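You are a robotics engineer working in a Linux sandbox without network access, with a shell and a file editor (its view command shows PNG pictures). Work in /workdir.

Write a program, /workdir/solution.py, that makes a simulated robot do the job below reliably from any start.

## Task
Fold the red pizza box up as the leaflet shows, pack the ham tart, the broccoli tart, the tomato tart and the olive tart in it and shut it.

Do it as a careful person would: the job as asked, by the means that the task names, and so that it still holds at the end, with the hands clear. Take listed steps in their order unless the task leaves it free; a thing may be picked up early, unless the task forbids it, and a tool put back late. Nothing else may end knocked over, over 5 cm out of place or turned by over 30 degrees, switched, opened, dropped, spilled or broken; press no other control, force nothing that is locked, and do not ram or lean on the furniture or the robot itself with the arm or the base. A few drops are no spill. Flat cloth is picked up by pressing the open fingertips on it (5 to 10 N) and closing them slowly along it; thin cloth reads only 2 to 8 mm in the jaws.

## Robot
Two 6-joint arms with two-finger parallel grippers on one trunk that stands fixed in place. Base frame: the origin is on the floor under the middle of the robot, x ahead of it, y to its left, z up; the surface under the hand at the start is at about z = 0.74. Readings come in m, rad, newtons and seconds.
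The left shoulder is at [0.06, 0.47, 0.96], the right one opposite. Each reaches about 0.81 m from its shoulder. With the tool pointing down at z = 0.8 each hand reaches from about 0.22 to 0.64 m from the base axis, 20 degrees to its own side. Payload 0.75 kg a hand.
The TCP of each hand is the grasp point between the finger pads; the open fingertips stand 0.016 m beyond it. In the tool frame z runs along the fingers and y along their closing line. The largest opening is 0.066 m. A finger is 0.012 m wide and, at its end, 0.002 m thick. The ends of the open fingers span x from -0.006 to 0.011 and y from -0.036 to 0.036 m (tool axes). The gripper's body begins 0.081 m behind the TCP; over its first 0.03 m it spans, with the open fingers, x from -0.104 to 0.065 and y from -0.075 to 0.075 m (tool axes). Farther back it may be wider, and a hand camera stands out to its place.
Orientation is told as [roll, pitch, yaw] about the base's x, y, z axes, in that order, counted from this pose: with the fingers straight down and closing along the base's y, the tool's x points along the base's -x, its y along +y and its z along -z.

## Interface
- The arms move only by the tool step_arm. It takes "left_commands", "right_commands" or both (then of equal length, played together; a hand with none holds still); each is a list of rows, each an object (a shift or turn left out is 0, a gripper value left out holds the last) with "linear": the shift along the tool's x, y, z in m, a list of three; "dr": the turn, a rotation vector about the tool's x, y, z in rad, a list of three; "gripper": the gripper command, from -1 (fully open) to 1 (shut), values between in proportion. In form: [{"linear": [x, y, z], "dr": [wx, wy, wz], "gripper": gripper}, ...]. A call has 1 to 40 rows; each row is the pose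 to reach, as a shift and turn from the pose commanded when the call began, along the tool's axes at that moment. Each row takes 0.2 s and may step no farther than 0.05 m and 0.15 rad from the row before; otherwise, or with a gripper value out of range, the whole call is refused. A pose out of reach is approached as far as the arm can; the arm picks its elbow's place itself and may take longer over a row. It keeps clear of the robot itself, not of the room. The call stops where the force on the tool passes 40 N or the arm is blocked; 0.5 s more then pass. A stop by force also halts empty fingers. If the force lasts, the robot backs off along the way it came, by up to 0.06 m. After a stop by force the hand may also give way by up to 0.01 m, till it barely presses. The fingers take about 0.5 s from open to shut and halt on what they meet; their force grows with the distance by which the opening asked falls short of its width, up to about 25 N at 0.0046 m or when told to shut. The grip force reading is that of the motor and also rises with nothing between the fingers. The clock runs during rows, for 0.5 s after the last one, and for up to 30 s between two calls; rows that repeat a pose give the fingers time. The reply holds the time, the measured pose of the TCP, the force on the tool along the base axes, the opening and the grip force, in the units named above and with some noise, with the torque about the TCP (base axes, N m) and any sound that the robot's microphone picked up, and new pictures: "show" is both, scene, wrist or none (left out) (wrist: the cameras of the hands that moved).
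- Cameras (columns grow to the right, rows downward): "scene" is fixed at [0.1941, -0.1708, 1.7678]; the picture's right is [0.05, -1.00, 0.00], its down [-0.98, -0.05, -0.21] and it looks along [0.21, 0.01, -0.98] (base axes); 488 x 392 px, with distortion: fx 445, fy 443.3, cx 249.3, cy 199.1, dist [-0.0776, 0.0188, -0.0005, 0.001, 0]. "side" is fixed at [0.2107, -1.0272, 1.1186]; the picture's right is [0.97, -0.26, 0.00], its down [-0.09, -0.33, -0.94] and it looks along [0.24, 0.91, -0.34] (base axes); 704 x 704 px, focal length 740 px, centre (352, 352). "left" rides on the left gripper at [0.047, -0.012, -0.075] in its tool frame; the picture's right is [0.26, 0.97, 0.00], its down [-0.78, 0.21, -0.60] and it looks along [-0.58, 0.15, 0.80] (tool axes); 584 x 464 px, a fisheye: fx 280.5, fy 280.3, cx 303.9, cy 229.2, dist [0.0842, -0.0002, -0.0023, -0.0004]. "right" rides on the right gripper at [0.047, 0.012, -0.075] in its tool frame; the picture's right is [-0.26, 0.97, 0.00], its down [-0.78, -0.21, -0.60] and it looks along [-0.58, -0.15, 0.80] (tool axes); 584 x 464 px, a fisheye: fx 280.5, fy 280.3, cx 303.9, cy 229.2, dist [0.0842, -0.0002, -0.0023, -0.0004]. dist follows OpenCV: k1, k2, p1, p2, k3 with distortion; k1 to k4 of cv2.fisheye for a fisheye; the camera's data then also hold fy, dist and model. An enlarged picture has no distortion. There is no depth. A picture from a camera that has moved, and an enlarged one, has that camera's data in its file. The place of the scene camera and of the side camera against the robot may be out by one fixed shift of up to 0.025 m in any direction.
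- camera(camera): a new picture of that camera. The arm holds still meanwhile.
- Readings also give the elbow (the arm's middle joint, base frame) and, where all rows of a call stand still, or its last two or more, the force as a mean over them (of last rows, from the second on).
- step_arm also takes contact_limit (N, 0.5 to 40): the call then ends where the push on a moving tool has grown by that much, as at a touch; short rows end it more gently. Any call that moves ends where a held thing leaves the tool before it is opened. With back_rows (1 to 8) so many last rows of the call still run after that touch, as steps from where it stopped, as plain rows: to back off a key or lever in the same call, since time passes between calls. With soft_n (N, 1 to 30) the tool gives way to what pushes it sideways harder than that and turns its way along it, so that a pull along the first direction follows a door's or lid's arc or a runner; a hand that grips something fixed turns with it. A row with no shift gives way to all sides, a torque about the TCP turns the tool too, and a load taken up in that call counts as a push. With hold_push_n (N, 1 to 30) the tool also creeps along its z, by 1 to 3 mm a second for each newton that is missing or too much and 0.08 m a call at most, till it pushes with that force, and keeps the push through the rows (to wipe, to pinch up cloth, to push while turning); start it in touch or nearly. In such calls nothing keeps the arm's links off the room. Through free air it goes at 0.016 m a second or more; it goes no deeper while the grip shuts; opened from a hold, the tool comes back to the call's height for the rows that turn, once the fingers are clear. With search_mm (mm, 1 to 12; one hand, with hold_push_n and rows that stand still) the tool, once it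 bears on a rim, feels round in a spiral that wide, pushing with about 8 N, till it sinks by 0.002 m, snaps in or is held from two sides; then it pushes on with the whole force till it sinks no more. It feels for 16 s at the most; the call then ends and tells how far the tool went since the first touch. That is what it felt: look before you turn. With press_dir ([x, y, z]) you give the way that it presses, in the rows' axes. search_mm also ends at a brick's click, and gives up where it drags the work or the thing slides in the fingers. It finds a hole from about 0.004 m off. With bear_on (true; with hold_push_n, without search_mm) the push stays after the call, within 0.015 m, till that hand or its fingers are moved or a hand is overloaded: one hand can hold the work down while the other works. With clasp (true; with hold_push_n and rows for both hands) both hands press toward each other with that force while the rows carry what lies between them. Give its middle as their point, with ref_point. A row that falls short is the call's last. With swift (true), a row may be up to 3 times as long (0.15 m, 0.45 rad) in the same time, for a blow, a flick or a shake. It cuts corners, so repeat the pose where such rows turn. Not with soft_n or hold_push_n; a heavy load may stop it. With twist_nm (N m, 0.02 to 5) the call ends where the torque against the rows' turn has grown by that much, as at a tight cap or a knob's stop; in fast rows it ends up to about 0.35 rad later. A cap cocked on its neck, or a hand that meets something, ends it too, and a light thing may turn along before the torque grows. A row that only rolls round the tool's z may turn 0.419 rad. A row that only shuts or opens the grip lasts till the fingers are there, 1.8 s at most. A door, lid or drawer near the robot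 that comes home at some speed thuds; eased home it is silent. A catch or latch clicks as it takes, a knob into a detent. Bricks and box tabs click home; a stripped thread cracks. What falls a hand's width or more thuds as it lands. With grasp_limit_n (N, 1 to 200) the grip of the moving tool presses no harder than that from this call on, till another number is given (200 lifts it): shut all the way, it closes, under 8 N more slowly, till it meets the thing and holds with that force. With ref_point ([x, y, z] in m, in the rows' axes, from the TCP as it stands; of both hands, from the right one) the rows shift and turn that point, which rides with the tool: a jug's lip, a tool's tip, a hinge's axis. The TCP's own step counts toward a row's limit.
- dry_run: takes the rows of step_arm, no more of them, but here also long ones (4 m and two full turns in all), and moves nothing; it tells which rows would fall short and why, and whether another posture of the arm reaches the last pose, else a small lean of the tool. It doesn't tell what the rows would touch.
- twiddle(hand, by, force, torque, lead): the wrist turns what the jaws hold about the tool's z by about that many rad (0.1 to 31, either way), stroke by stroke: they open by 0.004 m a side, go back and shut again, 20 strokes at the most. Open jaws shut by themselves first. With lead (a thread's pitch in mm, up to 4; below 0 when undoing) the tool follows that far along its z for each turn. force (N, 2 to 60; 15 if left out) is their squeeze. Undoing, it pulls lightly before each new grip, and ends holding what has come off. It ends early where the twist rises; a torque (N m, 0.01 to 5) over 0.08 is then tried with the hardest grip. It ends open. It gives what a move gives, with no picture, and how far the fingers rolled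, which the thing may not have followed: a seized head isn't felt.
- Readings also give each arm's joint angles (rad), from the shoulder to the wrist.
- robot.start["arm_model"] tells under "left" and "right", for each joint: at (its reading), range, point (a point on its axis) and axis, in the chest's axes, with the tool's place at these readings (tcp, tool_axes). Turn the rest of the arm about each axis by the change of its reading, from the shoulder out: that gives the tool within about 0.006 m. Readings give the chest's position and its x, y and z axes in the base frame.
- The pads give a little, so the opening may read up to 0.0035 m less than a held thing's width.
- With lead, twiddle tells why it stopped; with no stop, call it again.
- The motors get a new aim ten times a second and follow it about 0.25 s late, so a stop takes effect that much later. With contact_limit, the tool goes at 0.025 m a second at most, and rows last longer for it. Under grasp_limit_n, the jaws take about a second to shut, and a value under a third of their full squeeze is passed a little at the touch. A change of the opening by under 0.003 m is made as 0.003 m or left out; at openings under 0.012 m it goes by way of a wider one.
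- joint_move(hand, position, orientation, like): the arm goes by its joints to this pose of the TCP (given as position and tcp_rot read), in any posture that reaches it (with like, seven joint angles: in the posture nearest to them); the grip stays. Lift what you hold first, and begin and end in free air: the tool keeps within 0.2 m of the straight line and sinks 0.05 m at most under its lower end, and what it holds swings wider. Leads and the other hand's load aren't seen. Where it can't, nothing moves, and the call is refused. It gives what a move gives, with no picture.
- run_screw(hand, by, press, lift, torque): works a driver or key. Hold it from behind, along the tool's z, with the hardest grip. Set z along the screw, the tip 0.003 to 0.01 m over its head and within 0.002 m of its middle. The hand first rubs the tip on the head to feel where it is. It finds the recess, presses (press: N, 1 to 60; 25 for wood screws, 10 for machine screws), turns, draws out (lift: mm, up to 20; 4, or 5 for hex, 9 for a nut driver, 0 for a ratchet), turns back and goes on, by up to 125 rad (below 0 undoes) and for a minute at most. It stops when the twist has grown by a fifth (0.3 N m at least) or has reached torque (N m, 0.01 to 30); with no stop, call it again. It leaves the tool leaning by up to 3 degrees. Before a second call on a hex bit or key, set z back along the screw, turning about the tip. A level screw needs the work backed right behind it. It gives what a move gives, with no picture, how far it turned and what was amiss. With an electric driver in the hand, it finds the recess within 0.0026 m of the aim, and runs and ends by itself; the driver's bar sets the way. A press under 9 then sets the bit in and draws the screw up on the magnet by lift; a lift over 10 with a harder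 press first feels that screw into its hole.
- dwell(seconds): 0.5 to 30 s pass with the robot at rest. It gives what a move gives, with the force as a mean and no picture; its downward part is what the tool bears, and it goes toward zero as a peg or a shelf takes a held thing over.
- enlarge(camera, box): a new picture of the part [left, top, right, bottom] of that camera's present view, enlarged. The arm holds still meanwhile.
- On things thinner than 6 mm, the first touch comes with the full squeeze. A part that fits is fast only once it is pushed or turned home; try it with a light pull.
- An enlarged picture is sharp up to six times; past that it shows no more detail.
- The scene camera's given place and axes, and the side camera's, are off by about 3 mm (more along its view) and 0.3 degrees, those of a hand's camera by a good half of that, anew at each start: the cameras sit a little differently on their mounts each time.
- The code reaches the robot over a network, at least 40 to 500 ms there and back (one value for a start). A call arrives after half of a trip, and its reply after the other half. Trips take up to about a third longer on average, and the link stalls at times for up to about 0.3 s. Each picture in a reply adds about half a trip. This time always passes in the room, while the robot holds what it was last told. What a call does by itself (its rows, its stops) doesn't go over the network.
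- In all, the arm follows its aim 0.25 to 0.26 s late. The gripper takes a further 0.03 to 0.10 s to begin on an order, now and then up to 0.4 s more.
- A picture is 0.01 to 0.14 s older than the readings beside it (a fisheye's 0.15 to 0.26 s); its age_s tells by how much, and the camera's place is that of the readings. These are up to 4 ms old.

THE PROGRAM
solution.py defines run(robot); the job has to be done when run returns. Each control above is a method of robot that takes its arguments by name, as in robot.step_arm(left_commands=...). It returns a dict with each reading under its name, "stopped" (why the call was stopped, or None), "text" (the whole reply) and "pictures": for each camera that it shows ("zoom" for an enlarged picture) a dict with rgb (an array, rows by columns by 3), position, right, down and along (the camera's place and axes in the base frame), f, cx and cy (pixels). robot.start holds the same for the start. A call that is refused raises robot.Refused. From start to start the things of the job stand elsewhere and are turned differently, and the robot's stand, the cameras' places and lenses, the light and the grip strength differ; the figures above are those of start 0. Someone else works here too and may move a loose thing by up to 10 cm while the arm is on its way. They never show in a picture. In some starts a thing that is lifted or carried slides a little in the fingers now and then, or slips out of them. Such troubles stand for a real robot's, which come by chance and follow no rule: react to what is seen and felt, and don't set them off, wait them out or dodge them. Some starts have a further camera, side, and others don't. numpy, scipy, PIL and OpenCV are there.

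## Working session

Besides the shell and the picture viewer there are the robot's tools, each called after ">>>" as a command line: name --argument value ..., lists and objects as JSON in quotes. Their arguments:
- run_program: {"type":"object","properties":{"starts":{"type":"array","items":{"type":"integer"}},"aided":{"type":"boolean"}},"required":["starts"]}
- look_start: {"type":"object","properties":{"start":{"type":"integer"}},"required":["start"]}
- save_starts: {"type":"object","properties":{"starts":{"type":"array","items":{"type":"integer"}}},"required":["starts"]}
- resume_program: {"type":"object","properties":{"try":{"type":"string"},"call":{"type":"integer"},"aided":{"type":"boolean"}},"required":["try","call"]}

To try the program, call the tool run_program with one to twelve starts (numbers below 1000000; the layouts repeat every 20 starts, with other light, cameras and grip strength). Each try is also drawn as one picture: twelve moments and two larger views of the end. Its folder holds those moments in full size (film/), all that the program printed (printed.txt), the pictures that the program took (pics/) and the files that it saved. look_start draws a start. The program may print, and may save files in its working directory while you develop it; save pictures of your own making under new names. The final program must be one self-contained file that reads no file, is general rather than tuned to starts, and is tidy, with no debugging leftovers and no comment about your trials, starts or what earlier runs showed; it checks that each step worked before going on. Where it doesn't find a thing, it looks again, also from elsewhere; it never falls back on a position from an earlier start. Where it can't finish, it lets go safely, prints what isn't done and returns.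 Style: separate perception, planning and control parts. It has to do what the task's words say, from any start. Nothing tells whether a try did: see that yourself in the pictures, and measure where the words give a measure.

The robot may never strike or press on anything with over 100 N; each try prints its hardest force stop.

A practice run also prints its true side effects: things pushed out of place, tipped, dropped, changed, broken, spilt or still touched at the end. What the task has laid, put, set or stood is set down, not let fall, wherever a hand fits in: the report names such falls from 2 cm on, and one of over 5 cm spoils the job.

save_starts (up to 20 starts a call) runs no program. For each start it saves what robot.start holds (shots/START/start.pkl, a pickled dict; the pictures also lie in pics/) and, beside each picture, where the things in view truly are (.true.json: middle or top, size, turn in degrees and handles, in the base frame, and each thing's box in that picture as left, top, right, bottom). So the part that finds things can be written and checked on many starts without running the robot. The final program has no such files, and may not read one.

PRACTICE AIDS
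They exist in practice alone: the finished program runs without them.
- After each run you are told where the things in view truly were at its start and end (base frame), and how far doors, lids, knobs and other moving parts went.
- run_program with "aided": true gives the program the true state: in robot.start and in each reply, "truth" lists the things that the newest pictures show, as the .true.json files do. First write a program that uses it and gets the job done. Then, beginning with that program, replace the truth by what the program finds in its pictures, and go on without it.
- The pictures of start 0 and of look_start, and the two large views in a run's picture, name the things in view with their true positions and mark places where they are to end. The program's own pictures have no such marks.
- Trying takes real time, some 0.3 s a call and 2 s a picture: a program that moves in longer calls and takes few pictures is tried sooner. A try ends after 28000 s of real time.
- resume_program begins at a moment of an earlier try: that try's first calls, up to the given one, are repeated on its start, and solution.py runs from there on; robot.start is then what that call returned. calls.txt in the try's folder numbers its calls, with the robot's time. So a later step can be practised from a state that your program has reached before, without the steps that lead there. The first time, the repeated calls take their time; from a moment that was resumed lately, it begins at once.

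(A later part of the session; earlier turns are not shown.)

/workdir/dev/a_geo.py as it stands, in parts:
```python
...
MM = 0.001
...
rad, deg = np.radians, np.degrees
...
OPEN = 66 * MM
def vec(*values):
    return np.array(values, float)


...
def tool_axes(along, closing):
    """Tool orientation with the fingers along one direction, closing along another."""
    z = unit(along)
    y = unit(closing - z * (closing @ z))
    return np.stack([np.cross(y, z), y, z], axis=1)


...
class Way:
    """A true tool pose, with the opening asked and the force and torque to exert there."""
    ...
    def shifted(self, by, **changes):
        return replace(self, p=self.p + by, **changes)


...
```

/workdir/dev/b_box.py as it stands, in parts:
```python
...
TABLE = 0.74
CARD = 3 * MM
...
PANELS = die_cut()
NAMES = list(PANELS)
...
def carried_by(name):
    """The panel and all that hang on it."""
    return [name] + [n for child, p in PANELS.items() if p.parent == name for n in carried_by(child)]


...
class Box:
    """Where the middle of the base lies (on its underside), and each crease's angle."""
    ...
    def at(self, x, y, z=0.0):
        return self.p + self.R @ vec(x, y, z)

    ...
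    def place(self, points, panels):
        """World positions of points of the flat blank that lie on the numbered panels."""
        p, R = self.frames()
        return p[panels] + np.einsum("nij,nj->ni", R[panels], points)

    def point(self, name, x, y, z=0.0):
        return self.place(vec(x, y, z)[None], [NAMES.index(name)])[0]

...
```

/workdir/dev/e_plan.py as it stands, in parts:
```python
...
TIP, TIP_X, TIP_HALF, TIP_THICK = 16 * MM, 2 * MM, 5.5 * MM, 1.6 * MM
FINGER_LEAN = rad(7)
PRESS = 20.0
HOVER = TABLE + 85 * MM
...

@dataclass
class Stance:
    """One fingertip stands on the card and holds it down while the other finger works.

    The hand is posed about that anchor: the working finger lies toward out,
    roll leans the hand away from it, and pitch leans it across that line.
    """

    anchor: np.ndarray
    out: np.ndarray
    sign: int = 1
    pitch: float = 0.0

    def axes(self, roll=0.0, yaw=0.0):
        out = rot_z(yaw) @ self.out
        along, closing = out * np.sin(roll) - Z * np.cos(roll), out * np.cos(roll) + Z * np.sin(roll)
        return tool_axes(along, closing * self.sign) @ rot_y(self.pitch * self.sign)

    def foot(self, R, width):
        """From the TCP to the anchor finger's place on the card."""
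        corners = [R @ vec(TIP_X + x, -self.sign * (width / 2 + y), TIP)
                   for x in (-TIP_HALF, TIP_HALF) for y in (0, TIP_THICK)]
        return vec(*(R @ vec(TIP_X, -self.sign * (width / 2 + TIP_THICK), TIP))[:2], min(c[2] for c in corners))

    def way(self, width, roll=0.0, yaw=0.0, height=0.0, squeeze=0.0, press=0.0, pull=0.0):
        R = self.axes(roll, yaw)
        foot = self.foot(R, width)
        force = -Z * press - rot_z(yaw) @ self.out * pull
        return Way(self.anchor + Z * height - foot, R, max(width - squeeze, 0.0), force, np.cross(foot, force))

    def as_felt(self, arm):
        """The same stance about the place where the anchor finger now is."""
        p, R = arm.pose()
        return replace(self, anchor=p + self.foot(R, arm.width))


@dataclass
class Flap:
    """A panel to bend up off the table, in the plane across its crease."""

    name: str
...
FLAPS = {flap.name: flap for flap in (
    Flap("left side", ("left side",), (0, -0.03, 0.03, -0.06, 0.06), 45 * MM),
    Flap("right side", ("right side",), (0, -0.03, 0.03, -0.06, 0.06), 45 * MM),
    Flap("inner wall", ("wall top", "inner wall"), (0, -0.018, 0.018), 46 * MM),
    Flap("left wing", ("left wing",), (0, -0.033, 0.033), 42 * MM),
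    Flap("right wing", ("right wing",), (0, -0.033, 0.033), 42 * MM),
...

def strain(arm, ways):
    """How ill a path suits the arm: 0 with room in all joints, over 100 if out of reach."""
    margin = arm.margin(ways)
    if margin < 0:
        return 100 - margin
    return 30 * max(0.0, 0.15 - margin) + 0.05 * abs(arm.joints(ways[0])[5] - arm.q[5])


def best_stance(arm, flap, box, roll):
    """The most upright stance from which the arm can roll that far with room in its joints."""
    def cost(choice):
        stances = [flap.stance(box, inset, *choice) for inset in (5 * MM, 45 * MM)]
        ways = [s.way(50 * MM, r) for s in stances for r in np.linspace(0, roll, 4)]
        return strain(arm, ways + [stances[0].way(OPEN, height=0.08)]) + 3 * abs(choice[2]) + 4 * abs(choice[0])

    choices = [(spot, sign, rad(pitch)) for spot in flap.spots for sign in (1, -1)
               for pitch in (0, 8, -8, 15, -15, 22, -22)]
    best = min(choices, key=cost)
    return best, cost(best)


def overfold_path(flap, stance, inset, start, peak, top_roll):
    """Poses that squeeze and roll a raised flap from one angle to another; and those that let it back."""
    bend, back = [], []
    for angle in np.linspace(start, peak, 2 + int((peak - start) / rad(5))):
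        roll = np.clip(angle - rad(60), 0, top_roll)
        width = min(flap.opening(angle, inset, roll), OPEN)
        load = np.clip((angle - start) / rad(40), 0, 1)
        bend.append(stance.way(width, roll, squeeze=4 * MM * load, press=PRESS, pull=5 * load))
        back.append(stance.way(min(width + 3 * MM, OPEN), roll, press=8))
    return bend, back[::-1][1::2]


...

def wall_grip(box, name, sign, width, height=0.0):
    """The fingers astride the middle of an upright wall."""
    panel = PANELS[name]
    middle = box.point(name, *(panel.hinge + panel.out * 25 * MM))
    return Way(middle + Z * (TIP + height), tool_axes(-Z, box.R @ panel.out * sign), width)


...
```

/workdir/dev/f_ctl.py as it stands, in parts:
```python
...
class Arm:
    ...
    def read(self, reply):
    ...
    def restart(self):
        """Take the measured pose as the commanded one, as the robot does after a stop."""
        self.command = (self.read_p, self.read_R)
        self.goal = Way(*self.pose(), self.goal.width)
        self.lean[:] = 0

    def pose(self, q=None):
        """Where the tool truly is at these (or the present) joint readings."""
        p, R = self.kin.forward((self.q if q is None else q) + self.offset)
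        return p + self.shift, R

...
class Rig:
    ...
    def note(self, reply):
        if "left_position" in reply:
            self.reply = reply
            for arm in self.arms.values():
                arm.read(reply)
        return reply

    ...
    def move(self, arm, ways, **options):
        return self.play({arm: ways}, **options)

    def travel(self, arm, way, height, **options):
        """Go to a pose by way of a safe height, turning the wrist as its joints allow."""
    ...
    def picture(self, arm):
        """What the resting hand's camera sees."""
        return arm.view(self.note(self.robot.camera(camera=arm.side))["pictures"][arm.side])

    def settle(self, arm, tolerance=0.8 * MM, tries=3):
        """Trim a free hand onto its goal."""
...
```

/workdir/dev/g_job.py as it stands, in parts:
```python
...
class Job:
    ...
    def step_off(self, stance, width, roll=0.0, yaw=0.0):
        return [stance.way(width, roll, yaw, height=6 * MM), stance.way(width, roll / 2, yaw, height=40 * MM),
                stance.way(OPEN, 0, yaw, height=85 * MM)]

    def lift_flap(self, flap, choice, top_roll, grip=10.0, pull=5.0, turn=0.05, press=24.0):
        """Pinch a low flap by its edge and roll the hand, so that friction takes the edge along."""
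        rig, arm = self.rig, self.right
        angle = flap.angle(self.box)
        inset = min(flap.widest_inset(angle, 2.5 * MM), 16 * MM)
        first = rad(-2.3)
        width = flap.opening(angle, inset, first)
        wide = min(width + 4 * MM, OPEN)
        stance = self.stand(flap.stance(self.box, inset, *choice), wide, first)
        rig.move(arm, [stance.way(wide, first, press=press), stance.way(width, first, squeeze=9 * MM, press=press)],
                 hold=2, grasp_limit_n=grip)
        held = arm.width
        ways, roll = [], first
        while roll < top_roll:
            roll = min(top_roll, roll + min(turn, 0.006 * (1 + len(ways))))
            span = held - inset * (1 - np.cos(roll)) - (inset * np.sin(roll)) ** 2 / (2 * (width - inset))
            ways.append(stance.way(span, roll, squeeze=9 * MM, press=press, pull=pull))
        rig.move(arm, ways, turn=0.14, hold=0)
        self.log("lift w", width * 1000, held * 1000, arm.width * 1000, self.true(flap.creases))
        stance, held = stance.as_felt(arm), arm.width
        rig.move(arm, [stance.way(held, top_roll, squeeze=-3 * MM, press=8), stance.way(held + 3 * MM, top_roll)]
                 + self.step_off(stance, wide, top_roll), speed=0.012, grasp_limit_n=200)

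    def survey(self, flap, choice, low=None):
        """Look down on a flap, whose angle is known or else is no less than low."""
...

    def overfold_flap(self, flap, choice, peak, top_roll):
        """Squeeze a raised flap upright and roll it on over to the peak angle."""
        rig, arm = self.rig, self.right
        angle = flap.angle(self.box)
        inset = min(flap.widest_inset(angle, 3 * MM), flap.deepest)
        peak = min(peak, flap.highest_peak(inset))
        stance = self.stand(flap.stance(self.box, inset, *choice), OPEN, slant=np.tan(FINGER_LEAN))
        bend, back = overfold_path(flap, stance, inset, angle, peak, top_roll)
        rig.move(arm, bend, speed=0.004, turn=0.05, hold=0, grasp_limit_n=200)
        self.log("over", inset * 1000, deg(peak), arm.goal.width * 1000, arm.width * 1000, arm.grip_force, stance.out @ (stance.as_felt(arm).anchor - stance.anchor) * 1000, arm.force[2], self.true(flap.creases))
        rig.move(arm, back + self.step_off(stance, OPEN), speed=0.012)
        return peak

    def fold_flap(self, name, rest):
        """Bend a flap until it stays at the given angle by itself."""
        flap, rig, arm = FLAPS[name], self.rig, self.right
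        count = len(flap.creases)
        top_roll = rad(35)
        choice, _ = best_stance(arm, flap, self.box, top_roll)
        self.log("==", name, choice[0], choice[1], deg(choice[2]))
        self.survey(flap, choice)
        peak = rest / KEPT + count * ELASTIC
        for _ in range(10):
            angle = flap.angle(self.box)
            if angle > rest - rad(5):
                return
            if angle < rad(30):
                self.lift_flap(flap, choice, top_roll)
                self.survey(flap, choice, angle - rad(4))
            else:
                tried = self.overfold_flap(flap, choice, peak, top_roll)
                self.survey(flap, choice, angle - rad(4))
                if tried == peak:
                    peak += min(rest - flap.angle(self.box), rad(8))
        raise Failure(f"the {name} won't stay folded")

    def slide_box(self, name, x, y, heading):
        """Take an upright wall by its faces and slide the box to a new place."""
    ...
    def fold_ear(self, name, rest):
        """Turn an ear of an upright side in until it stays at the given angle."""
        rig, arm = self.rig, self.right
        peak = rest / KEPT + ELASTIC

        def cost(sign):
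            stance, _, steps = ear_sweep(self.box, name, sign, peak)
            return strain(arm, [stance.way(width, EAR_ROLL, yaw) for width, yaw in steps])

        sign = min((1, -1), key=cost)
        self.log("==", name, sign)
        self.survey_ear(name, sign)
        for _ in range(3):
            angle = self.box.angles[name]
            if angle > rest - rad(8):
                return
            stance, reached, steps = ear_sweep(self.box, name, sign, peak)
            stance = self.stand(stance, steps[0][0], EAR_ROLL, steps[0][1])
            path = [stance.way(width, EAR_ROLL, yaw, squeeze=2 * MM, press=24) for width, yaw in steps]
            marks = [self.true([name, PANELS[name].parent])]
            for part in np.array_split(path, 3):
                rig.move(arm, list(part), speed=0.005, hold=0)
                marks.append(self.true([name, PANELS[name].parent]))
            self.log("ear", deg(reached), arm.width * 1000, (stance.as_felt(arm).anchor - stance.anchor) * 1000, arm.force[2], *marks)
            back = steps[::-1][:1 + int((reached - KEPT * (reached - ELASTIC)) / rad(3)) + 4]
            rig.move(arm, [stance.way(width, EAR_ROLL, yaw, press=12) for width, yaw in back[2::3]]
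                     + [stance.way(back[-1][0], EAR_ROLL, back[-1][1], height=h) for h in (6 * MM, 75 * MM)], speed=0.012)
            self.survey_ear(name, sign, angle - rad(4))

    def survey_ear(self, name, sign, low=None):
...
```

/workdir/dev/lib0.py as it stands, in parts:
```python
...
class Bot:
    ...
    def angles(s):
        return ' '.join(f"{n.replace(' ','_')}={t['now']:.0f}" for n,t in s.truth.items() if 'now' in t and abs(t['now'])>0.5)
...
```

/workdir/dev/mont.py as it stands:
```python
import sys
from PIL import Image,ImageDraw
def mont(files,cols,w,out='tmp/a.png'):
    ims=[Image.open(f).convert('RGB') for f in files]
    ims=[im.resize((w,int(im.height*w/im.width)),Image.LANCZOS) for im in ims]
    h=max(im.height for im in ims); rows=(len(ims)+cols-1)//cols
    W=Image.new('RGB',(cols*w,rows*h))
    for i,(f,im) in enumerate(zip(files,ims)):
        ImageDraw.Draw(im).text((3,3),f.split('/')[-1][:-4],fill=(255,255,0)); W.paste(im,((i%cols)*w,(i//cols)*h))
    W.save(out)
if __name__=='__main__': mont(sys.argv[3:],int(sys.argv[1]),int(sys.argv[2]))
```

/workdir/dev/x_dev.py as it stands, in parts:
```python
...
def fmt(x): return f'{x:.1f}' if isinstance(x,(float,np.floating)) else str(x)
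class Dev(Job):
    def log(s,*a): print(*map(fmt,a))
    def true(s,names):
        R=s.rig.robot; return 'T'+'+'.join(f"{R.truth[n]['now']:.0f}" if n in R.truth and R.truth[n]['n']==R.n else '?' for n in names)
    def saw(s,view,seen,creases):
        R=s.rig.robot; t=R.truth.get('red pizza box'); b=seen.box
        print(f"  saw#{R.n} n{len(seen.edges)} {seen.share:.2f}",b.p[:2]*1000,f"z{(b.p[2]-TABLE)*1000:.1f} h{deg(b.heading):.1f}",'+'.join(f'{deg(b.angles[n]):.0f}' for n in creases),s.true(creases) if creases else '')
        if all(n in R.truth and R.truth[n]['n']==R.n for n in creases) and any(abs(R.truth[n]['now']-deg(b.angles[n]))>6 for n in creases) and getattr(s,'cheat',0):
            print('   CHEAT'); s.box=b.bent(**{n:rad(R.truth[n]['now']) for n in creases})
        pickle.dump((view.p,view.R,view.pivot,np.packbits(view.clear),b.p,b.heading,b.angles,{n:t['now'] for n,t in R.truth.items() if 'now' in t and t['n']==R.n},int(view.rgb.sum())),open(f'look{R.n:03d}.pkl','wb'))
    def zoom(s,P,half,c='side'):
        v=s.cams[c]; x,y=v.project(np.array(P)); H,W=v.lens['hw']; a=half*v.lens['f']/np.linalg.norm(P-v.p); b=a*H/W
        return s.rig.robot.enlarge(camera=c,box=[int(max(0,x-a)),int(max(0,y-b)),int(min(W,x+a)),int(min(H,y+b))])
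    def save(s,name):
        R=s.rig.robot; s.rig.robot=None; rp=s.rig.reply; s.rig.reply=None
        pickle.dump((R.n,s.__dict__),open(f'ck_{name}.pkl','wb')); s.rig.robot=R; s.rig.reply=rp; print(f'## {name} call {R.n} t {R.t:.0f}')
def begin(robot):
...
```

```bash
cd /workdir
python3 - <<'E'
p='dev/g_job.py'; s=open(p).read()
s=s.replace('''        sign = min((1, -1), key=cost)
        self.log("==", name, sign)
        self.survey_ear(name, sign)
        for _ in range(3):
            angle = self.box.angles[name]
            if angle > rest - rad(8):
                return
''','''        self.log("==", name)
        self.survey_ear(name, min((1, -1), key=cost))
        for _ in range(4):
            angle = self.box.angles[name]
            if angle > rest - rad(14):
                return
            sign = min((1, -1), key=cost)
''')
s=s.replace('''        rig.move(arm, back + self.step_off(stance, OPEN), speed=0.012)
        return peak''','''        if self.dwell:
            rig.note(rig.robot.dwell(seconds=self.dwell))
            self.log("dwelt", self.true(flap.creases))
        rig.move(arm, back + self.step_off(stance, OPEN), speed=0.012)
        return peak''')
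open(p,'w').write(s)
E
cat > dev/e14.py <<'E'
def run(robot):
    j=begin(robot); j.cheat=1; j.dwell=0; j.right.adrift=True
    for n in ('left front ear','right back ear'):
        j.fold_ear(n,rad(87))
    j.save('ears')
    f=FLAPS['inner wall']; c,_=best_stance(j.right,f,j.box,rad(35)); print(c)
    j.survey(f,c)
    for i in range(5):
        if f.angle(j.box)>rad(30): break
        j.lift_flap(f,c,rad(35)); j.survey(f,c,0.)
    j.save('il')
    for d in (0,0,25):
        j.dwell=d; j.overfold_flap(f,c,rad(175),rad(35)); j.survey(f,c,0.)
E
./mk e14.py runs/035_start0/ck_right_back_ear.pkl
```

```text
(no output)
```

>>> resume_program --try "035_start0" --call 309 --aided true

```text
start 0: the program ran to its end; ended at 995 s after 110 calls; force stops 0; side effects: none; picture: runs/036_start0/film.png
truly, at the start (base frame, m): red pizza box middle [0.376, -0.22, 0.741], turned -171.0 degrees; ham tart middle [0.365, 0.156, 0.758], turned 80.0 degrees; red pizza box inside top [0.376, -0.221, 0.743], turned -171.0 degrees; broccoli tart middle [0.377, 0.021, 0.759], turned 151.0 degrees; tomato tart middle [0.457, 0.164, 0.759], turned 106.0 degrees; olive tart middle [0.536, -0.019, 0.756], turned -139.0 degrees; red pizza box front wall middle [0.358, -0.103, 0.741], turned to -0.0 degrees (shut 90.0, open 0.0); red pizza box wall top middle [0.354, -0.073, 0.741], turned to -0.0 degrees (shut 90.0, open 0.0); red pizza box right front ear middle [0.247, -0.121, 0.741], turned to -0.0 degrees (shut 90.0, open 0.0); red pizza box inner wall middle [0.349, -0.044, 0.741], turned to -0.0 degrees (shut 90.0, open 0.0); red pizza box right side middle [0.264, -0.237, 0.741], turned to 0.0 degrees (shut 90.0, open 0.0); serving slate middle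 [0.46, 0.085, 0.744], turned -90.0 degrees; red pizza box left front ear middle [0.47, -0.087, 0.741], turned to -0.0 degrees (shut 90.0, open 0.0); red pizza box left side middle [0.488, -0.203, 0.741], turned to 0.0 degrees (shut 90.0, open 0.0); red pizza box back wall middle [0.394, -0.337, 0.741], turned to -0.0 degrees (shut 90.0, open 0.0); red pizza box right back ear middle [0.282, -0.353, 0.741], turned to 0.0 degrees (shut 90.0, open 0.0)
truly, at the end (base frame, m): red pizza box middle [0.398, -0.284, 0.742], turned -178.0 degrees; ham tart middle [0.365, 0.156, 0.758], turned 80.0 degrees; red pizza box inside top [0.398, -0.286, 0.743], turned -178.0 degrees; broccoli tart middle [0.377, 0.021, 0.759], turned 151.0 degrees; tomato tart middle [0.457, 0.164, 0.759], turned 106.0 degrees; olive tart middle [0.538, -0.019, 0.756], turned -136.0 degrees; red pizza box inner wall middle [0.392, -0.138, 0.768], turned to 92.6 degrees (shut 90.0, open 0.0); red pizza box left front ear middle [0.458, -0.187, 0.774], turned to 77.1 degrees (shut 90.0, open 0.0); red pizza box right front ear middle [0.33, -0.193, 0.774], turned to 78.6 degrees (shut 90.0, open 0.0); red pizza box wall top middle [0.392, -0.136, 0.742], turned to 7.3 degrees (shut 90.0, open 0.0); red pizza box front wall middle [0.393, -0.166, 0.741], turned to 0.0 degrees (shut 90.0, open 0.0); red pizza box left side middle [0.49, -0.281, 0.768], turned to 77.5 degrees (shut 90.0, open 0.0); red pizza box right side middle [0.305, -0.288, 0.768], turned to 77.6 degrees (shut 90.0, open 0.0); serving slate middle [0.46, 0.085, 0.744], turned -90.0 degrees; red pizza box right back ear middle [0.337, -0.38, 0.774], turned to 79.1 degrees (shut 90.0, open 0.0); red pizza box left back ear middle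 [0.466, -0.377, 0.774], turned to 76.5 degrees (shut 90.0, open 0.0)
truly, parts that move: red pizza box front wall turns from 90 (shut) to 0 (open) degrees: -0 at the start, -0.1 to 0.7 on the way, 0 at the end; red pizza box wall top turns from 90 (shut) to 0 (open) degrees: -0 at the start, -0 to 17.8 on the way, 7.3 at the end; red pizza box right front ear turns from 90 (shut) to 0 (open) degrees: -0 at the start, -6.6 to 143.1 on the way, 78.6 at the end; red pizza box inner wall turns from 90 (shut) to 0 (open) degrees: -0 at the start, -0 to 154.8 on the way, 92.6 at the end; red pizza box right side turns from 90 (shut) to 0 (open) degrees: 0 at the start, 0 to 93.3 on the way, 77.6 at the end; red pizza box left front ear turns from 90 (shut) to 0 (open) degrees: -0 at the start, -4.3 to 142.9 on the way, 77.1 at the end; red pizza box left side turns from 90 (shut) to 0 (open) degrees: 0 at the start, 0 to 94 on the way, 77.5 at the end; red pizza box back wall turns from 90 (shut) to 0 (open) degrees: -0 at the start, -0 to 0.1 on the way, -0 at the end
== left front ear
  saw#312 n197 0.73 [ 398.6 -247.8] z1.1 h0.3  
ear 153.6 3.6 [-5.   5.7 -0. ] 18.1 T62+80 T78+80 T111+80 T143+79
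  saw#324 n164 0.63 [ 402.1 -254.3] z1.3 h0.7 74 T77
== right back ear
  saw#326 n250 0.72 [ 402.8 -254.5] z0.9 h0.5  
ear 153.6 2.2 [ 2.1 -3.7 -0.4] 18.0 T66+78 T83+78 T114+78 T148+78
  saw#335 n249 0.75 [ 399.2 -250.4] z1.1 h0.8 81 T80
## ears call 335 t 784
(0, 1, np.float64(0.0))
  saw#337 n216 0.70 [ 399.2 -250.5] z0.9 h1.0  
lift w 63.6 61.2 55.6 T15+26
  saw#347 n210 0.69 [ 400.7 -255.3] z0.6 h1.9 -0+6 T0+7
lift w 63.0 62.2 55.2 T13+36
  saw#358 n206 0.68 [ 401.6 -259.4] z0.4 h2.5 3+8 T0+13
lift w 62.8 62.2 54.8 T11+46
  saw#369 n207 0.67 [ 401.4 -260.3] z0.1 h2.5 6+10 T1+18
   CHEAT
lift w 62.5 63.6 54.0 T10+58
  saw#380 n205 0.67 [ 401.4 -265. ] z-0.0 h2.7 8+17 T2+26
   CHEAT
lift w 62.2 62.4 49.8 T14+64
  saw#390 n204 0.67 [ 401.5 -269.5] z-0.4 h2.8 7+24 T2+30
   CHEAT
## il call 390 t 895
over 15.8 125.0 15.6 16.8 1.0 1.5 15.6 T11+121
  saw#400 n193 0.62 [ 402.3 -272.4] z-0.5 h2.8 9+55 T3+61
over 38.9 175.0 11.8 13.2 6.6 1.6 15.4 T11+155
  saw#410 n188 0.65 [ 402.2 -278.1] z-0.3 h2.8 40+41 T3+81
   CHEAT
over 46.0 175.0 12.8 12.0 0.1 2.2 14.2 T17+155
dwelt T18+154
  saw#419 n201 0.65 [ 402.4 -281.7] z-0.2 h2.8 51+44 T7+93
   CHEAT
```

```bash
cd /workdir
python3 - <<'E'
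p='dev/e_plan.py'; s=open(p).read()
a=s.index('@dataclass\nclass Flap'); b=s.index('def strain')
s=s[:a]+'''@dataclass
class Flap:
    """A panel to bend up off the table, in the plane across its crease."""

    name: str
    creases: tuple
    spots: tuple
    deepest: float
    top_roll: float = rad(35)
    lead: float = rad(60)

    def angle(self, box):
        return sum(box.angles[name] for name in self.creases)

    def bent(self, box, angle):
        """The box with the flap at this angle; of two creases, the one that has given way gives more."""
        weaker = max(self.creases[::-1], key=box.angles.get)
        return box.bent(**{weaker: box.angles[weaker] + angle - self.angle(box)})

    def stance(self, box, inset, spot, sign, pitch):
        panel = PANELS[self.creases[0]]
        flat = panel.hinge - panel.out * (inset + TIP_THICK) + np.abs(np.cross(Z, panel.out)) * spot
        return Stance(box.at(flat[0], flat[1], CARD), box.R @ panel.out, sign, pitch)

    def section(self, box):
        """Points on the flap's two faces: (outward, up) from the floor at its crease."""
        first = PANELS[self.creases[0]]
        names = [name for name in carried_by(self.creases[0]) if PANELS[name].out @ first.out > 0.5]
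        flat = [(PANELS[name].hinge + first.out * s + Z * z, NAMES.index(name)) for name in names
                for s in np.linspace(0, PANELS[name].length, 50) for z in (-CARD / 2, CARD / 2)]
        points = box.place(*map(np.array, zip(*flat))) - box.at(*first.hinge[:2], CARD)
        return points @ np.stack([box.R @ first.out, Z], axis=1)

    def opening(self, box, inset, roll):
        """The opening at which the working finger touches the flap."""
        points = self.section(box) + (inset, 0)
        across, up = points @ vec(np.cos(roll), np.sin(roll)), points @ vec(-np.sin(roll), np.cos(roll))
        return (across - np.maximum(up, 0) * np.tan(FINGER_LEAN))[up > -1.5 * MM].max()

    def widest_inset(self, box, gap):
        """How far inside the crease the anchor can stand with the flap between the open fingers."""
        return max(OPEN - gap - self.opening(box, 0.0, 0.0), 4.5 * MM)

    def highest_peak(self, inset):
        """Past a moderate angle the fingertip pushes near the crease, and needs a deep inset for leverage."""
        return rad(125) if inset < 0.65 * self.deepest else np.inf


FLAPS = {flap.name: flap for flap in (
    Flap("left side", ("left side",), (0, -0.03, 0.03, -0.06, 0.06), 45 * MM),
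    Flap("right side", ("right side",), (0, -0.03, 0.03, -0.06, 0.06), 45 * MM),
    Flap("inner wall", ("wall top", "inner wall"), (0, -0.018, 0.018), 46 * MM),
    Flap("front wall", ("front wall",), (0,), 20 * MM, rad(45), rad(45)),
    Flap("left wing", ("left wing",), (0, -0.033, 0.033), 42 * MM),
    Flap("right wing", ("right wing",), (0, -0.033, 0.033), 42 * MM),
    Flap("flap", ("flap",), (0, -0.025, 0.025, -0.05, 0.05), 42 * MM))}


'''+s[b:]
s=s.replace('def best_stance(arm, flap, box, roll):','def best_stance(arm, flap, box):').replace('np.linspace(0, roll, 4)','np.linspace(0, flap.top_roll, 4)').replace('(5 * MM, 45 * MM)]','(5 * MM, flap.deepest)]')
s=s.replace('def overfold_path(flap, stance, inset, start, peak, top_roll):','def overfold_path(flap, box, stance, inset, peak):')
s=s.replace('''    bend, back = [], []
''','''    bend, back, start = [], [], flap.angle(box)
''').replace('np.clip(angle - rad(60), 0, top_roll)','np.clip(angle - flap.lead, 0, flap.top_roll)').replace('flap.opening(angle, inset, roll), OPEN)','flap.opening(flap.bent(box, angle), inset, roll), OPEN)')
open(p,'w').write(s)
p='dev/g_job.py'; s=open(p).read()
s=s.replace('def lift_flap(self, flap, choice, top_roll, grip','def lift_flap(self, flap, choice, top_roll=rad(35), grip')
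s=s.replace('''        angle = flap.angle(self.box)
        inset = min(flap.widest_inset(angle, 2.5 * MM), 16 * MM)''','''        inset = min(flap.widest_inset(self.box, 2.5 * MM), 16 * MM)''').replace('width = flap.opening(angle, inset, first)','width = min(flap.opening(self.box, inset, first), OPEN)')
s=s.replace('def overfold_flap(self, flap, choice, peak, top_roll):','def overfold_flap(self, flap, choice, peak):')
s=s.replace('''        angle = flap.angle(self.box)
        inset = min(flap.widest_inset(angle, 3 * MM), flap.deepest)''','''        inset = min(flap.widest_inset(self.box, 3 * MM), flap.deepest)''').replace('overfold_path(flap, stance, inset, angle, peak, top_roll)','overfold_path(flap, self.box, stance, inset, peak)')
s=s.replace('''        top_roll = rad(35)
        choice, _ = best_stance(arm, flap, self.box, top_roll)''','''        choice, _ = best_stance(arm, flap, self.box)''').replace('self.lift_flap(flap, choice, top_roll)','self.lift_flap(flap, choice)').replace('self.overfold_flap(flap, choice, peak, top_roll)','self.overfold_flap(flap, choice, peak)')
open(p,'w').write(s)
E
cat > tmp/r3.py <<'E'
exec(open('/workdir/tmp/L.py').read())
b=Box(vec(0,0,0),0.3)
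for n in ('left side','inner wall','flap'):
    f=FLAPS[n]; print(n,[round(f.opening(f.bent(b,rad(a)),s,rad(r))*1000,1) for a,s,r in ((0,.01,-2.3),(30,.01,0),(90,.04,30),(150,.045,35))])
b=b.bent(**{'wall top':rad(7),'inner wall':rad(93)}); f=FLAPS['front wall']; print([round(f.opening(f.bent(b,rad(a)),s,rad(r))*1000,1) for a,s,r in ((0,.0045,-2.3),(30,.01,0),(90,.01,45))])
E
python3 tmp/r3.py
cat > dev/e14.py <<'E'
def run(robot):
    j=begin(robot); j.cheat=1; j.dwell=0
    f=FLAPS['inner wall']; c,_=best_stance(j.right,f,j.box)
    for d in (0,20):
        j.dwell=d; j.overfold_flap(f,c,rad(175)); j.survey(f,c,0.)
    j.box=j.box.bent(**{n:rad(j.rig.robot.truth[n]['now']) for n in f.creases})
    j.slide_box('left side',.40,j.limit[1]-.19,0.); j.save('iw')
    f=FLAPS['front wall']; c,k=best_stance(j.right,f,j.box); print(c,k); j.survey(f,c)
    for i in range(4):
        if f.angle(j.box)>rad(30): break
        j.lift_flap(f,c); j.survey(f,c,0.); j.log(j.true(['wall top','inner wall']))
    j.save('fl')
    if f.angle(j.box)>rad(25):
        j.dwell=30; j.overfold_flap(f,c,rad(95)); j.survey(f,c,0.); j.save('fw')
E
./mk e14.py runs/036_start0/ck_il.pkl
```

```text
left side [np.float64(63.3), np.float64(53.9), np.float64(58.8), np.float64(25.4)]
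inner wall [np.float64(68.0), np.float64(59.0), np.float64(64.3), np.float64(29.3)]
flap [np.float64(54.1), np.float64(46.5), np.float64(55.2), np.float64(25.6)]
[np.float64(65.5), np.float64(58.9), np.float64(44.8)]
```

>>> resume_program --try "036_start0" --call 390 --aided true

```text
start 0: the program ran to its end; ended at 1108 s after 69 calls; force stops 0; side effects: none; picture: runs/037_start0/film.png
truly, at the start (base frame, m): red pizza box middle [0.376, -0.22, 0.741], turned -171.0 degrees; ham tart middle [0.365, 0.156, 0.758], turned 80.0 degrees; red pizza box inside top [0.376, -0.221, 0.743], turned -171.0 degrees; broccoli tart middle [0.377, 0.021, 0.759], turned 151.0 degrees; tomato tart middle [0.457, 0.164, 0.759], turned 106.0 degrees; olive tart middle [0.536, -0.019, 0.756], turned -139.0 degrees; red pizza box front wall middle [0.358, -0.103, 0.741], turned to -0.0 degrees (shut 90.0, open 0.0); red pizza box wall top middle [0.354, -0.073, 0.741], turned to -0.0 degrees (shut 90.0, open 0.0); red pizza box right front ear middle [0.247, -0.121, 0.741], turned to -0.0 degrees (shut 90.0, open 0.0); red pizza box inner wall middle [0.349, -0.044, 0.741], turned to -0.0 degrees (shut 90.0, open 0.0); red pizza box right side middle [0.264, -0.237, 0.741], turned to 0.0 degrees (shut 90.0, open 0.0); serving slate middle [0.46, 0.085, 0.744], turned -90.0 degrees; red pizza box left front ear middle [0.47, -0.087, 0.741], turned to -0.0 degrees (shut 90.0, open 0.0); red pizza box left side middle [0.488, -0.203, 0.741], turned to 0.0 degrees (shut 90.0, open 0.0); red pizza box back wall middle [0.394, -0.337, 0.741], turned to -0.0 degrees (shut 90.0, open 0.0); red pizza box right back ear middle [0.282, -0.353, 0.741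], turned to 0.0 degrees (shut 90.0, open 0.0)
truly, at the end (base frame, m): red pizza box middle [0.4, -0.238, 0.742], turned -179.0 degrees; ham tart middle [0.365, 0.156, 0.758], turned 80.0 degrees; red pizza box inside top [0.4, -0.24, 0.743], turned -179.0 degrees; broccoli tart middle [0.377, 0.021, 0.759], turned 151.0 degrees; tomato tart middle [0.457, 0.164, 0.759], turned 106.0 degrees; olive tart middle [0.538, -0.019, 0.756], turned -136.0 degrees; red pizza box inner wall middle [0.398, -0.13, 0.808], turned to 79.9 degrees (shut 90.0, open 0.0); red pizza box wall top middle [0.397, -0.113, 0.787], turned to 3.6 degrees (shut 90.0, open 0.0); red pizza box front wall middle [0.398, -0.13, 0.763], turned to 53.5 degrees (shut 90.0, open 0.0); red pizza box left front ear middle [0.462, -0.142, 0.774], turned to 78.2 degrees (shut 90.0, open 0.0); red pizza box right front ear middle [0.334, -0.145, 0.774], turned to 78.6 degrees (shut 90.0, open 0.0); red pizza box left side middle [0.492, -0.236, 0.767], turned to 77.1 degrees (shut 90.0, open 0.0); red pizza box right side middle [0.308, -0.24, 0.768], turned to 77.3 degrees (shut 90.0, open 0.0); red pizza box left back ear middle [0.467, -0.332, 0.774], turned to 76.2 degrees (shut 90.0, open 0.0); red pizza box right back ear middle [0.338, -0.333, 0.774], turned to 78.7 degrees (shut 90.0, open 0.0); serving slate middle [0.46, 0.085, 0.744], turned -90.0 degrees
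truly, parts that move: red pizza box front wall turns from 90 (shut) to 0 (open) degrees: -0 at the start, -0.1 to 93.9 on the way, 53.5 at the end; red pizza box wall top turns from 90 (shut) to 0 (open) degrees: -0 at the start, -0 to 14.8 on the way, 3.6 at the end; red pizza box right front ear turns from 90 (shut) to 0 (open) degrees: -0 at the start, -0 to 108.3 on the way, 78.6 at the end; red pizza box inner wall turns from 90 (shut) to 0 (open) degrees: -0 at the start, -0 to 155 on the way, 79.9 at the end; red pizza box right side turns from 90 (shut) to 0 (open) degrees: 0 at the start, 0 to 78.4 on the way, 77.3 at the end; red pizza box left front ear turns from 90 (shut) to 0 (open) degrees: -0 at the start, -0 to 142.9 on the way, 78.2 at the end; red pizza box left side turns from 90 (shut) to 0 (open) degrees: 0 at the start, 0 to 90.2 on the way, 77.1 at the end; red pizza box back wall turns from 90 (shut) to 0 (open) degrees: -0 at the start, -0.1 to -0 on the way, 0 at the end
over 15.3 125.0 14.9 15.2 2.1 1.2 15.6 T11+127
  saw#398 n196 0.63 [ 401.9 -272.2] z-0.4 h2.8 13+53 T3+64
   CHEAT
over 40.2 175.0 4.4 11.8 23.3 1.8 16.3 T14+155
dwelt T14+155
  saw#409 n201 0.64 [ 401.9 -276.6] z-0.2 h2.6 49+43 T4+93
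   CHEAT
held 1.8 25.0
## iw call 418 t 984
(0, 1, np.float64(0.0)) 0.06441034885884657
  saw#420 n166 0.73 [ 404.5 -213.8] z-0.6 h0.6  
lift w 65.6 63.6 57.2 T34
  saw#431 n186 0.76 [ 404.2 -219.5] z-0.4 h1.1 12 T12
T4+93
lift w 62.7 62.0 54.6 T50
  saw#440 n193 0.79 [ 404.7 -223.8] z0.1 h1.3 21 T21
T3+93
lift w 62.3 60.2 50.8 T69
  saw#451 n189 0.79 [ 404.9 -225.6] z0.2 h1.4 31 T32
T3+93
## fl call 451 t 1057
over 14.7 95.0 40.5 39.0 0.1 0.8 14.5 T94
dwelt T94
  saw#459 n147 0.73 [ 404.6 -234.2] z0.2 h1.6 49 T54
## fw call 459 t 1107
```

```bash
cd /workdir
python3 - <<'E'
p='dev/e_plan.py'; s=open(p).read()
s=s.replace('''    lead: float = rad(60)
''','''    lead: float = rad(60)
    away: float = 0.0
''').replace('20 * MM, rad(45), rad(45))','20 * MM, rad(45), rad(45), rad(12))')
s=s.replace('''def wall_grip''','''def lock_path(box, sign):
    """Astride the hooked front wall: the inner finger presses the inner wall down over the ears, then both close."""
    crease, R = box.at(0, PANELS["front wall"].hinge[1]), tool_axes(-Z, box.R @ Y * sign)
    inner = PANELS["inner wall"]
    touch = (box.point("inner wall", 0, inner.hinge[1] + inner.length - 8 * MM, -CARD / 2) - crease) @ box.R / MM

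    def way(out, up, width=OPEN, press=0.0):
        middle = crease + box.R @ vec(0, out * MM + width / 2, up * MM + TIP)
        return Way(middle - R[:, 0] * TIP_X, R, width, -Z * press)

    out, up = touch[1:]
    return [way(out + 4, up + 25), way(out + 2, up + 3), way(min(out - 13, -20), 54, press=3), way(-27, 45, press=4),
            way(-29, 34, press=5), way(-22, 25, 40 * MM, press=5), way(-12, 22, 16 * MM, press=4), way(-3.4, 22, 0.0, press=4)]


def wall_grip''')
open(p,'w').write(s)
p='dev/g_job.py'; s=open(p).read()
s=s.replace('''        rig.move(arm, back + self.step_off(stance, OPEN), speed=0.012)
        return peak''','''        back = [way for way in back if way.R[:, 2] @ stance.out > np.sin(flap.away)]
        off = [stance.way(OPEN, flap.away, height=h).shifted(-stance.out * h * np.tan(flap.away)) for h in (6 * MM, 90 * MM)]
        rig.move(arm, back + off, speed=0.012)
        return peak''')
open(p,'w').write(s)
E
cat > dev/e14.py <<'E'
def run(robot):
    j=begin(robot); j.cheat=1; rig,arm=j.rig,j.right
    f=FLAPS['front wall']; c=(0,1,0.)
    j.dwell=30; j.overfold_flap(f,c,rad(95)); j.survey(f,c,0.)
    N=['front wall','wall top','inner wall']
    j.box=j.box.bent(**{n:rad(rig.robot.truth[n]['now']) for n in N}); j.log(j.true(N)); j.save('fw')
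    path=lock_path(j.box,1)
    rig.travel(arm,path[0],TABLE+.12); rig.move(arm,[path[1]],speed=.01); rig.settle(arm)
    for w in path[2:]:
        rig.move(arm,[w],speed=.003,hold=2); rig.picture(arm)
        j.log((arm.pose()[0]-w.p)*1000,arm.width*1000,arm.grip_force,arm.force,j.true(N+['left side','left front ear']))
    for k in (3,6):
        rig.move(arm,[replace(w.shifted(-Z*k*MM),force=-Z*15)],speed=.002,hold=2); rig.picture(arm)
        j.log((arm.pose()[0]-w.p)*1000,arm.width*1000,arm.grip_force,arm.force,j.true(N+['left side','left front ear']))
    rig.move(arm,[replace(w,width=.03),replace(w,width=.05).shifted(Z*.08)]); rig.picture(arm); j.log(j.true(N+['left side','left front ear']))
E
./mk e14.py runs/037_start0/ck_fl.pkl
```

```text
(no output)
```

>>> resume_program --try "037_start0" --call 451 --aided true

```text
start 0: the program ran to its end; ended at 1141 s after 32 calls; force stops 1, the hardest at 47 N; side effects: none; picture: runs/038_start0/film.png
truly, at the start (base frame, m): red pizza box middle [0.376, -0.22, 0.741], turned -171.0 degrees; ham tart middle [0.365, 0.156, 0.758], turned 80.0 degrees; red pizza box inside top [0.376, -0.221, 0.743], turned -171.0 degrees; broccoli tart middle [0.377, 0.021, 0.759], turned 151.0 degrees; tomato tart middle [0.457, 0.164, 0.759], turned 106.0 degrees; olive tart middle [0.536, -0.019, 0.756], turned -139.0 degrees; red pizza box front wall middle [0.358, -0.103, 0.741], turned to -0.0 degrees (shut 90.0, open 0.0); red pizza box wall top middle [0.354, -0.073, 0.741], turned to -0.0 degrees (shut 90.0, open 0.0); red pizza box right front ear middle [0.247, -0.121, 0.741], turned to -0.0 degrees (shut 90.0, open 0.0); red pizza box inner wall middle [0.349, -0.044, 0.741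], turned to -0.0 degrees (shut 90.0, open 0.0); red pizza box right side middle [0.264, -0.237, 0.741], turned to 0.0 degrees (shut 90.0, open 0.0); serving slate middle [0.46, 0.085, 0.744], turned -90.0 degrees; red pizza box left front ear middle [0.47, -0.087, 0.741], turned to -0.0 degrees (shut 90.0, open 0.0); red pizza box left side middle [0.488, -0.203, 0.741], turned to 0.0 degrees (shut 90.0, open 0.0); red pizza box back wall middle [0.394, -0.337, 0.741], turned to -0.0 degrees (shut 90.0, open 0.0); red pizza box right back ear middle [0.282, -0.353, 0.741], turned to 0.0 degrees (shut 90.0, open 0.0)
truly, at the end (base frame, m): red pizza box middle [0.407, -0.243, 0.742], turned -179.0 degrees; ham tart middle [0.365, 0.156, 0.758], turned 80.0 degrees; red pizza box inside top [0.407, -0.244, 0.743], turned -179.0 degrees; broccoli tart middle [0.377, 0.021, 0.759], turned 151.0 degrees; tomato tart middle [0.457, 0.164, 0.759], turned 106.0 degrees; olive tart middle [0.538, -0.019, 0.756], turned -136.0 degrees; red pizza box inner wall middle [0.405, -0.139, 0.8], turned to 93.9 degrees (shut 90.0, open 0.0); red pizza box wall top middle [0.404, -0.117, 0.786], turned to 9.6 degrees (shut 90.0, open 0.0); red pizza box front wall middle [0.404, -0.135, 0.763], turned to 52.0 degrees (shut 90.0, open 0.0); red pizza box right front ear middle [0.344, -0.152, 0.771], turned to 82.2 degrees (shut 90.0, open 0.0); red pizza box left front ear middle [0.465, -0.149, 0.771], turned to 82.4 degrees (shut 90.0, open 0.0); red pizza box right side middle [0.317, -0.244, 0.768], turned to 83.3 degrees (shut 90.0, open 0.0); red pizza box left side middle [0.496, -0.241, 0.768], turned to 83.6 degrees (shut 90.0, open 0.0); red pizza box right back ear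 middle [0.347, -0.338, 0.771], turned to 78.5 degrees (shut 90.0, open 0.0); red pizza box left back ear middle [0.47, -0.337, 0.771], turned to 76.1 degrees (shut 90.0, open 0.0); red pizza box back wall middle [0.409, -0.361, 0.742], turned to -0.0 degrees (shut 90.0, open 0.0)
truly, parts that move: red pizza box front wall turns from 90 (shut) to 0 (open) degrees: -0 at the start, -0 to 91.8 on the way, 52 at the end; red pizza box wall top turns from 90 (shut) to 0 (open) degrees: -0 at the start, -0 to 23.7 on the way, 9.6 at the end; red pizza box right front ear turns from 90 (shut) to 0 (open) degrees: -0 at the start, -0 to 103.8 on the way, 82.2 at the end; red pizza box inner wall turns from 90 (shut) to 0 (open) degrees: -0 at the start, -0 to 155 on the way, 93.9 at the end; red pizza box right side turns from 90 (shut) to 0 (open) degrees: 0 at the start, 0 to 91.5 on the way, 83.3 at the end; red pizza box left front ear turns from 90 (shut) to 0 (open) degrees: -0 at the start, -0 to 104.8 on the way, 82.4 at the end; red pizza box left side turns from 90 (shut) to 0 (open) degrees: 0 at the start, 0 to 92.1 on the way, 83.6 at the end; red pizza box back wall turns from 90 (shut) to 0 (open) degrees: -0 at the start, -0.1 to -0 on the way, -0 at the end
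over 14.7 95.0 40.5 38.8 0.1 1.6 16.1 T92
dwelt T92
  saw#460 n145 0.70 [ 405.3 -237.8] z0.3 h1.7 47 T52
T52+4+81
## fw call 460 t 1108
[ 0.   3.9 13.1] 66.0 0.5 [ 2.5  7.3 11.2] T64+4+102+78+94
[ 0.3  3.3 19.3] 66.0 0.5 [-5.6 -1.9 23.9] T70+4+102+80+105
[ 1.2  3.  18.3] 66.0 1.1 [-5.3 -2.8 29.5] T73+5+114+92+102
   !! 472 ['stopped in row 5 (right hand): the force on the tool passed its limit at 47 N (the readings are from after the stop); the commanded pose is now the measured one']
[ 5.6  6.2 27.6] 54.0 0.1 [-4.2 -2.7 -0.7] T75+5+113+88+88
[ 7.4  7.7 29. ] 26.8 24.8 [ 0.8  1.1 31.2] T81+5+120+90+89
[ 7.7  6.2 28.1] 26.0 24.7 [-14.  -11.8  24.5] T83+3+124+90+89
[ 7.7  4.9 26.1] 24.6 21.4 [-6.2 -6.3 32.7] T85+1+129+90+89
[ 7.5  4.5 14.5] 15.0 25.0 [-5.1 -4.5 21.4] T90+24+135+90+90
T52+10+94+84+82
```

```bash
cd /workdir; R=$(ls -d runs/*|tail -1); python3 dev/mont.py 5 380 $(ls $R/pics/*right.png|tail -10)
```

```text
(no output)
```

View /workdir/tmp/a.png

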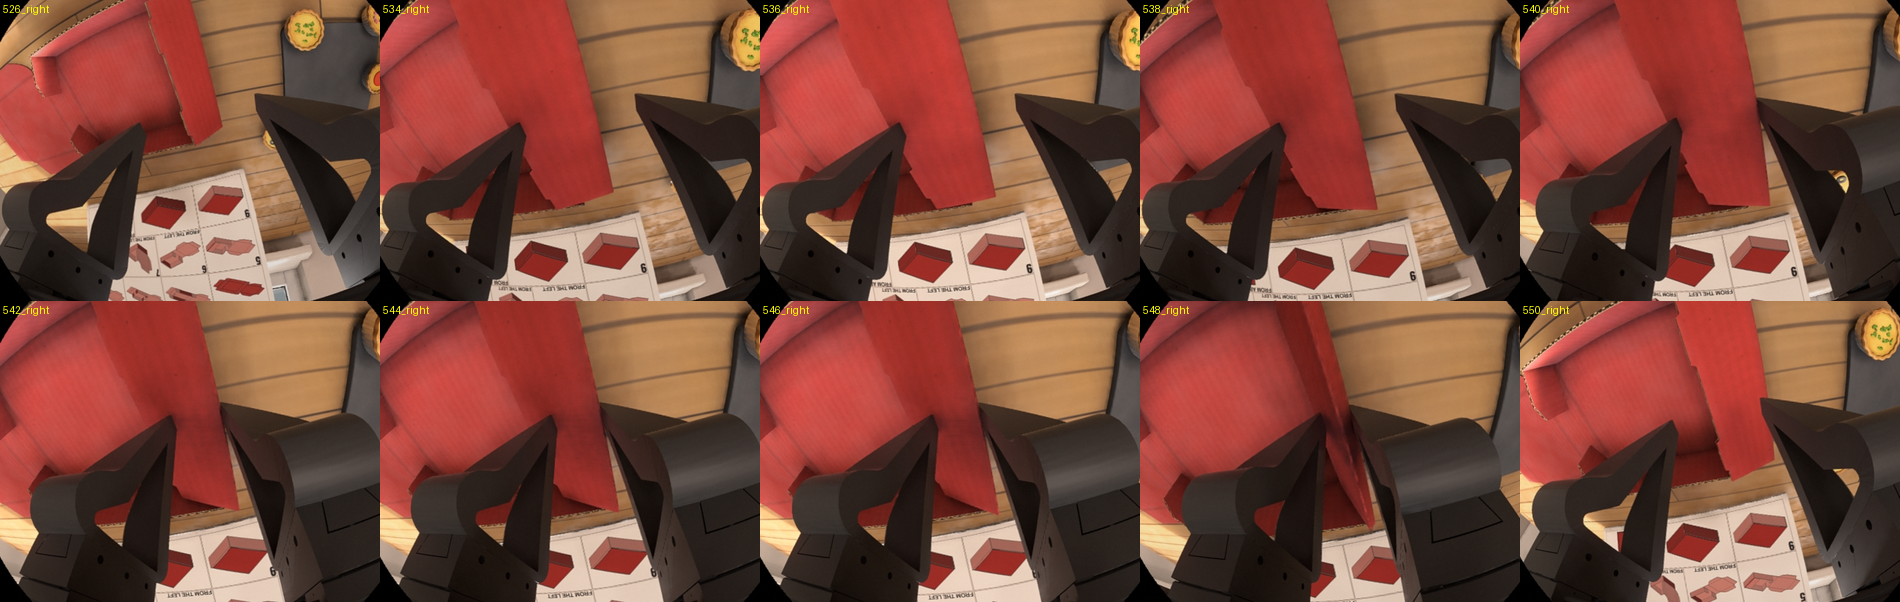

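```bash
cd /workdir
python3 - <<'E'
p='dev/e_plan.py'; s=open(p).read()
s=s.replace('''        bend.append(stance.way(width, roll, squeeze=4 * MM * load, press=PRESS, pull=5 * load))
''','''        over = np.clip((angle - rad(105)) / rad(35), 0, 1)
        way = stance.way(width, roll, squeeze=3 * MM * load, press=PRESS - 6 * over, pull=5 * load)
        push = -Z * PUSH * over
        tip = way.R @ vec(TIP_X, stance.sign * width / 2, TIP)
        bend.append(replace(way, force=way.force + push, torque=way.torque + np.cross(tip, push)))
''').replace('PRESS = 20.0','PRESS, PUSH = 20.0, 14.0')
open(p,'w').write(s)
p='dev/g_job.py'; s=open(p).read()
s=s.replace('''        rig.move(arm, bend, speed=0.004, turn=0.05, hold=0, grasp_limit_n=200)
        self.log("over", inset * 1000, deg(peak), arm.goal.width * 1000, arm.width * 1000, arm.grip_force, stance.out @ (stance.as_felt(arm).anchor - stance.anchor) * 1000, arm.force[2], self.true(flap.creases))
''','''        for part in np.array_split(bend, self.parts):
            rig.move(arm, list(part), speed=0.004, turn=0.05, hold=0, grasp_limit_n=200)
            moved = stance.as_felt(arm).anchor - stance.anchor
            self.log("over", inset * 1000, deg(peak), "w", arm.goal.width * 1000, arm.width * 1000, arm.grip_force, "a", stance.out @ moved * 1000, moved[2] * 1000, "F", arm.force[2], self.true(flap.creases + self.also), self.where())
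''')
open(p,'w').write(s)
p='dev/x_dev.py'; s=open(p).read()
s=s.replace('''class Dev(Job):
''','''class Dev(Job):
    parts=1; also=(); dwell=0; cheat=1
    def where(s):
        t=s.rig.robot.truth.get('red pizza box'); return np.array(t['centre'][:2])*1000 if t else ''
    def resync(s,call,**angles):
        s.rig.robot.n=call
        for a in (s.left,s.right): a.read(s.rig.reply); a.restart(); a.adrift=True
        s.box=s.box.bent(**{k.replace('_',' '):rad(v) for k,v in angles.items()})
''')
open(p,'w').write(s)
E
cat > dev/e14.py <<'E'
def run(robot):
    j=begin(robot); j.resync(58,left_side=63); j.parts=5; j.dwell=20
    f=FLAPS['left side']; c=(0,-1,0.); j.survey(f,c)
    j.overfold_flap(f,c,rad(158)); j.survey(f,c,0.)
E
./mk e14.py runs/027_start0/ck_cal.pkl
```

```text
(no output)
```

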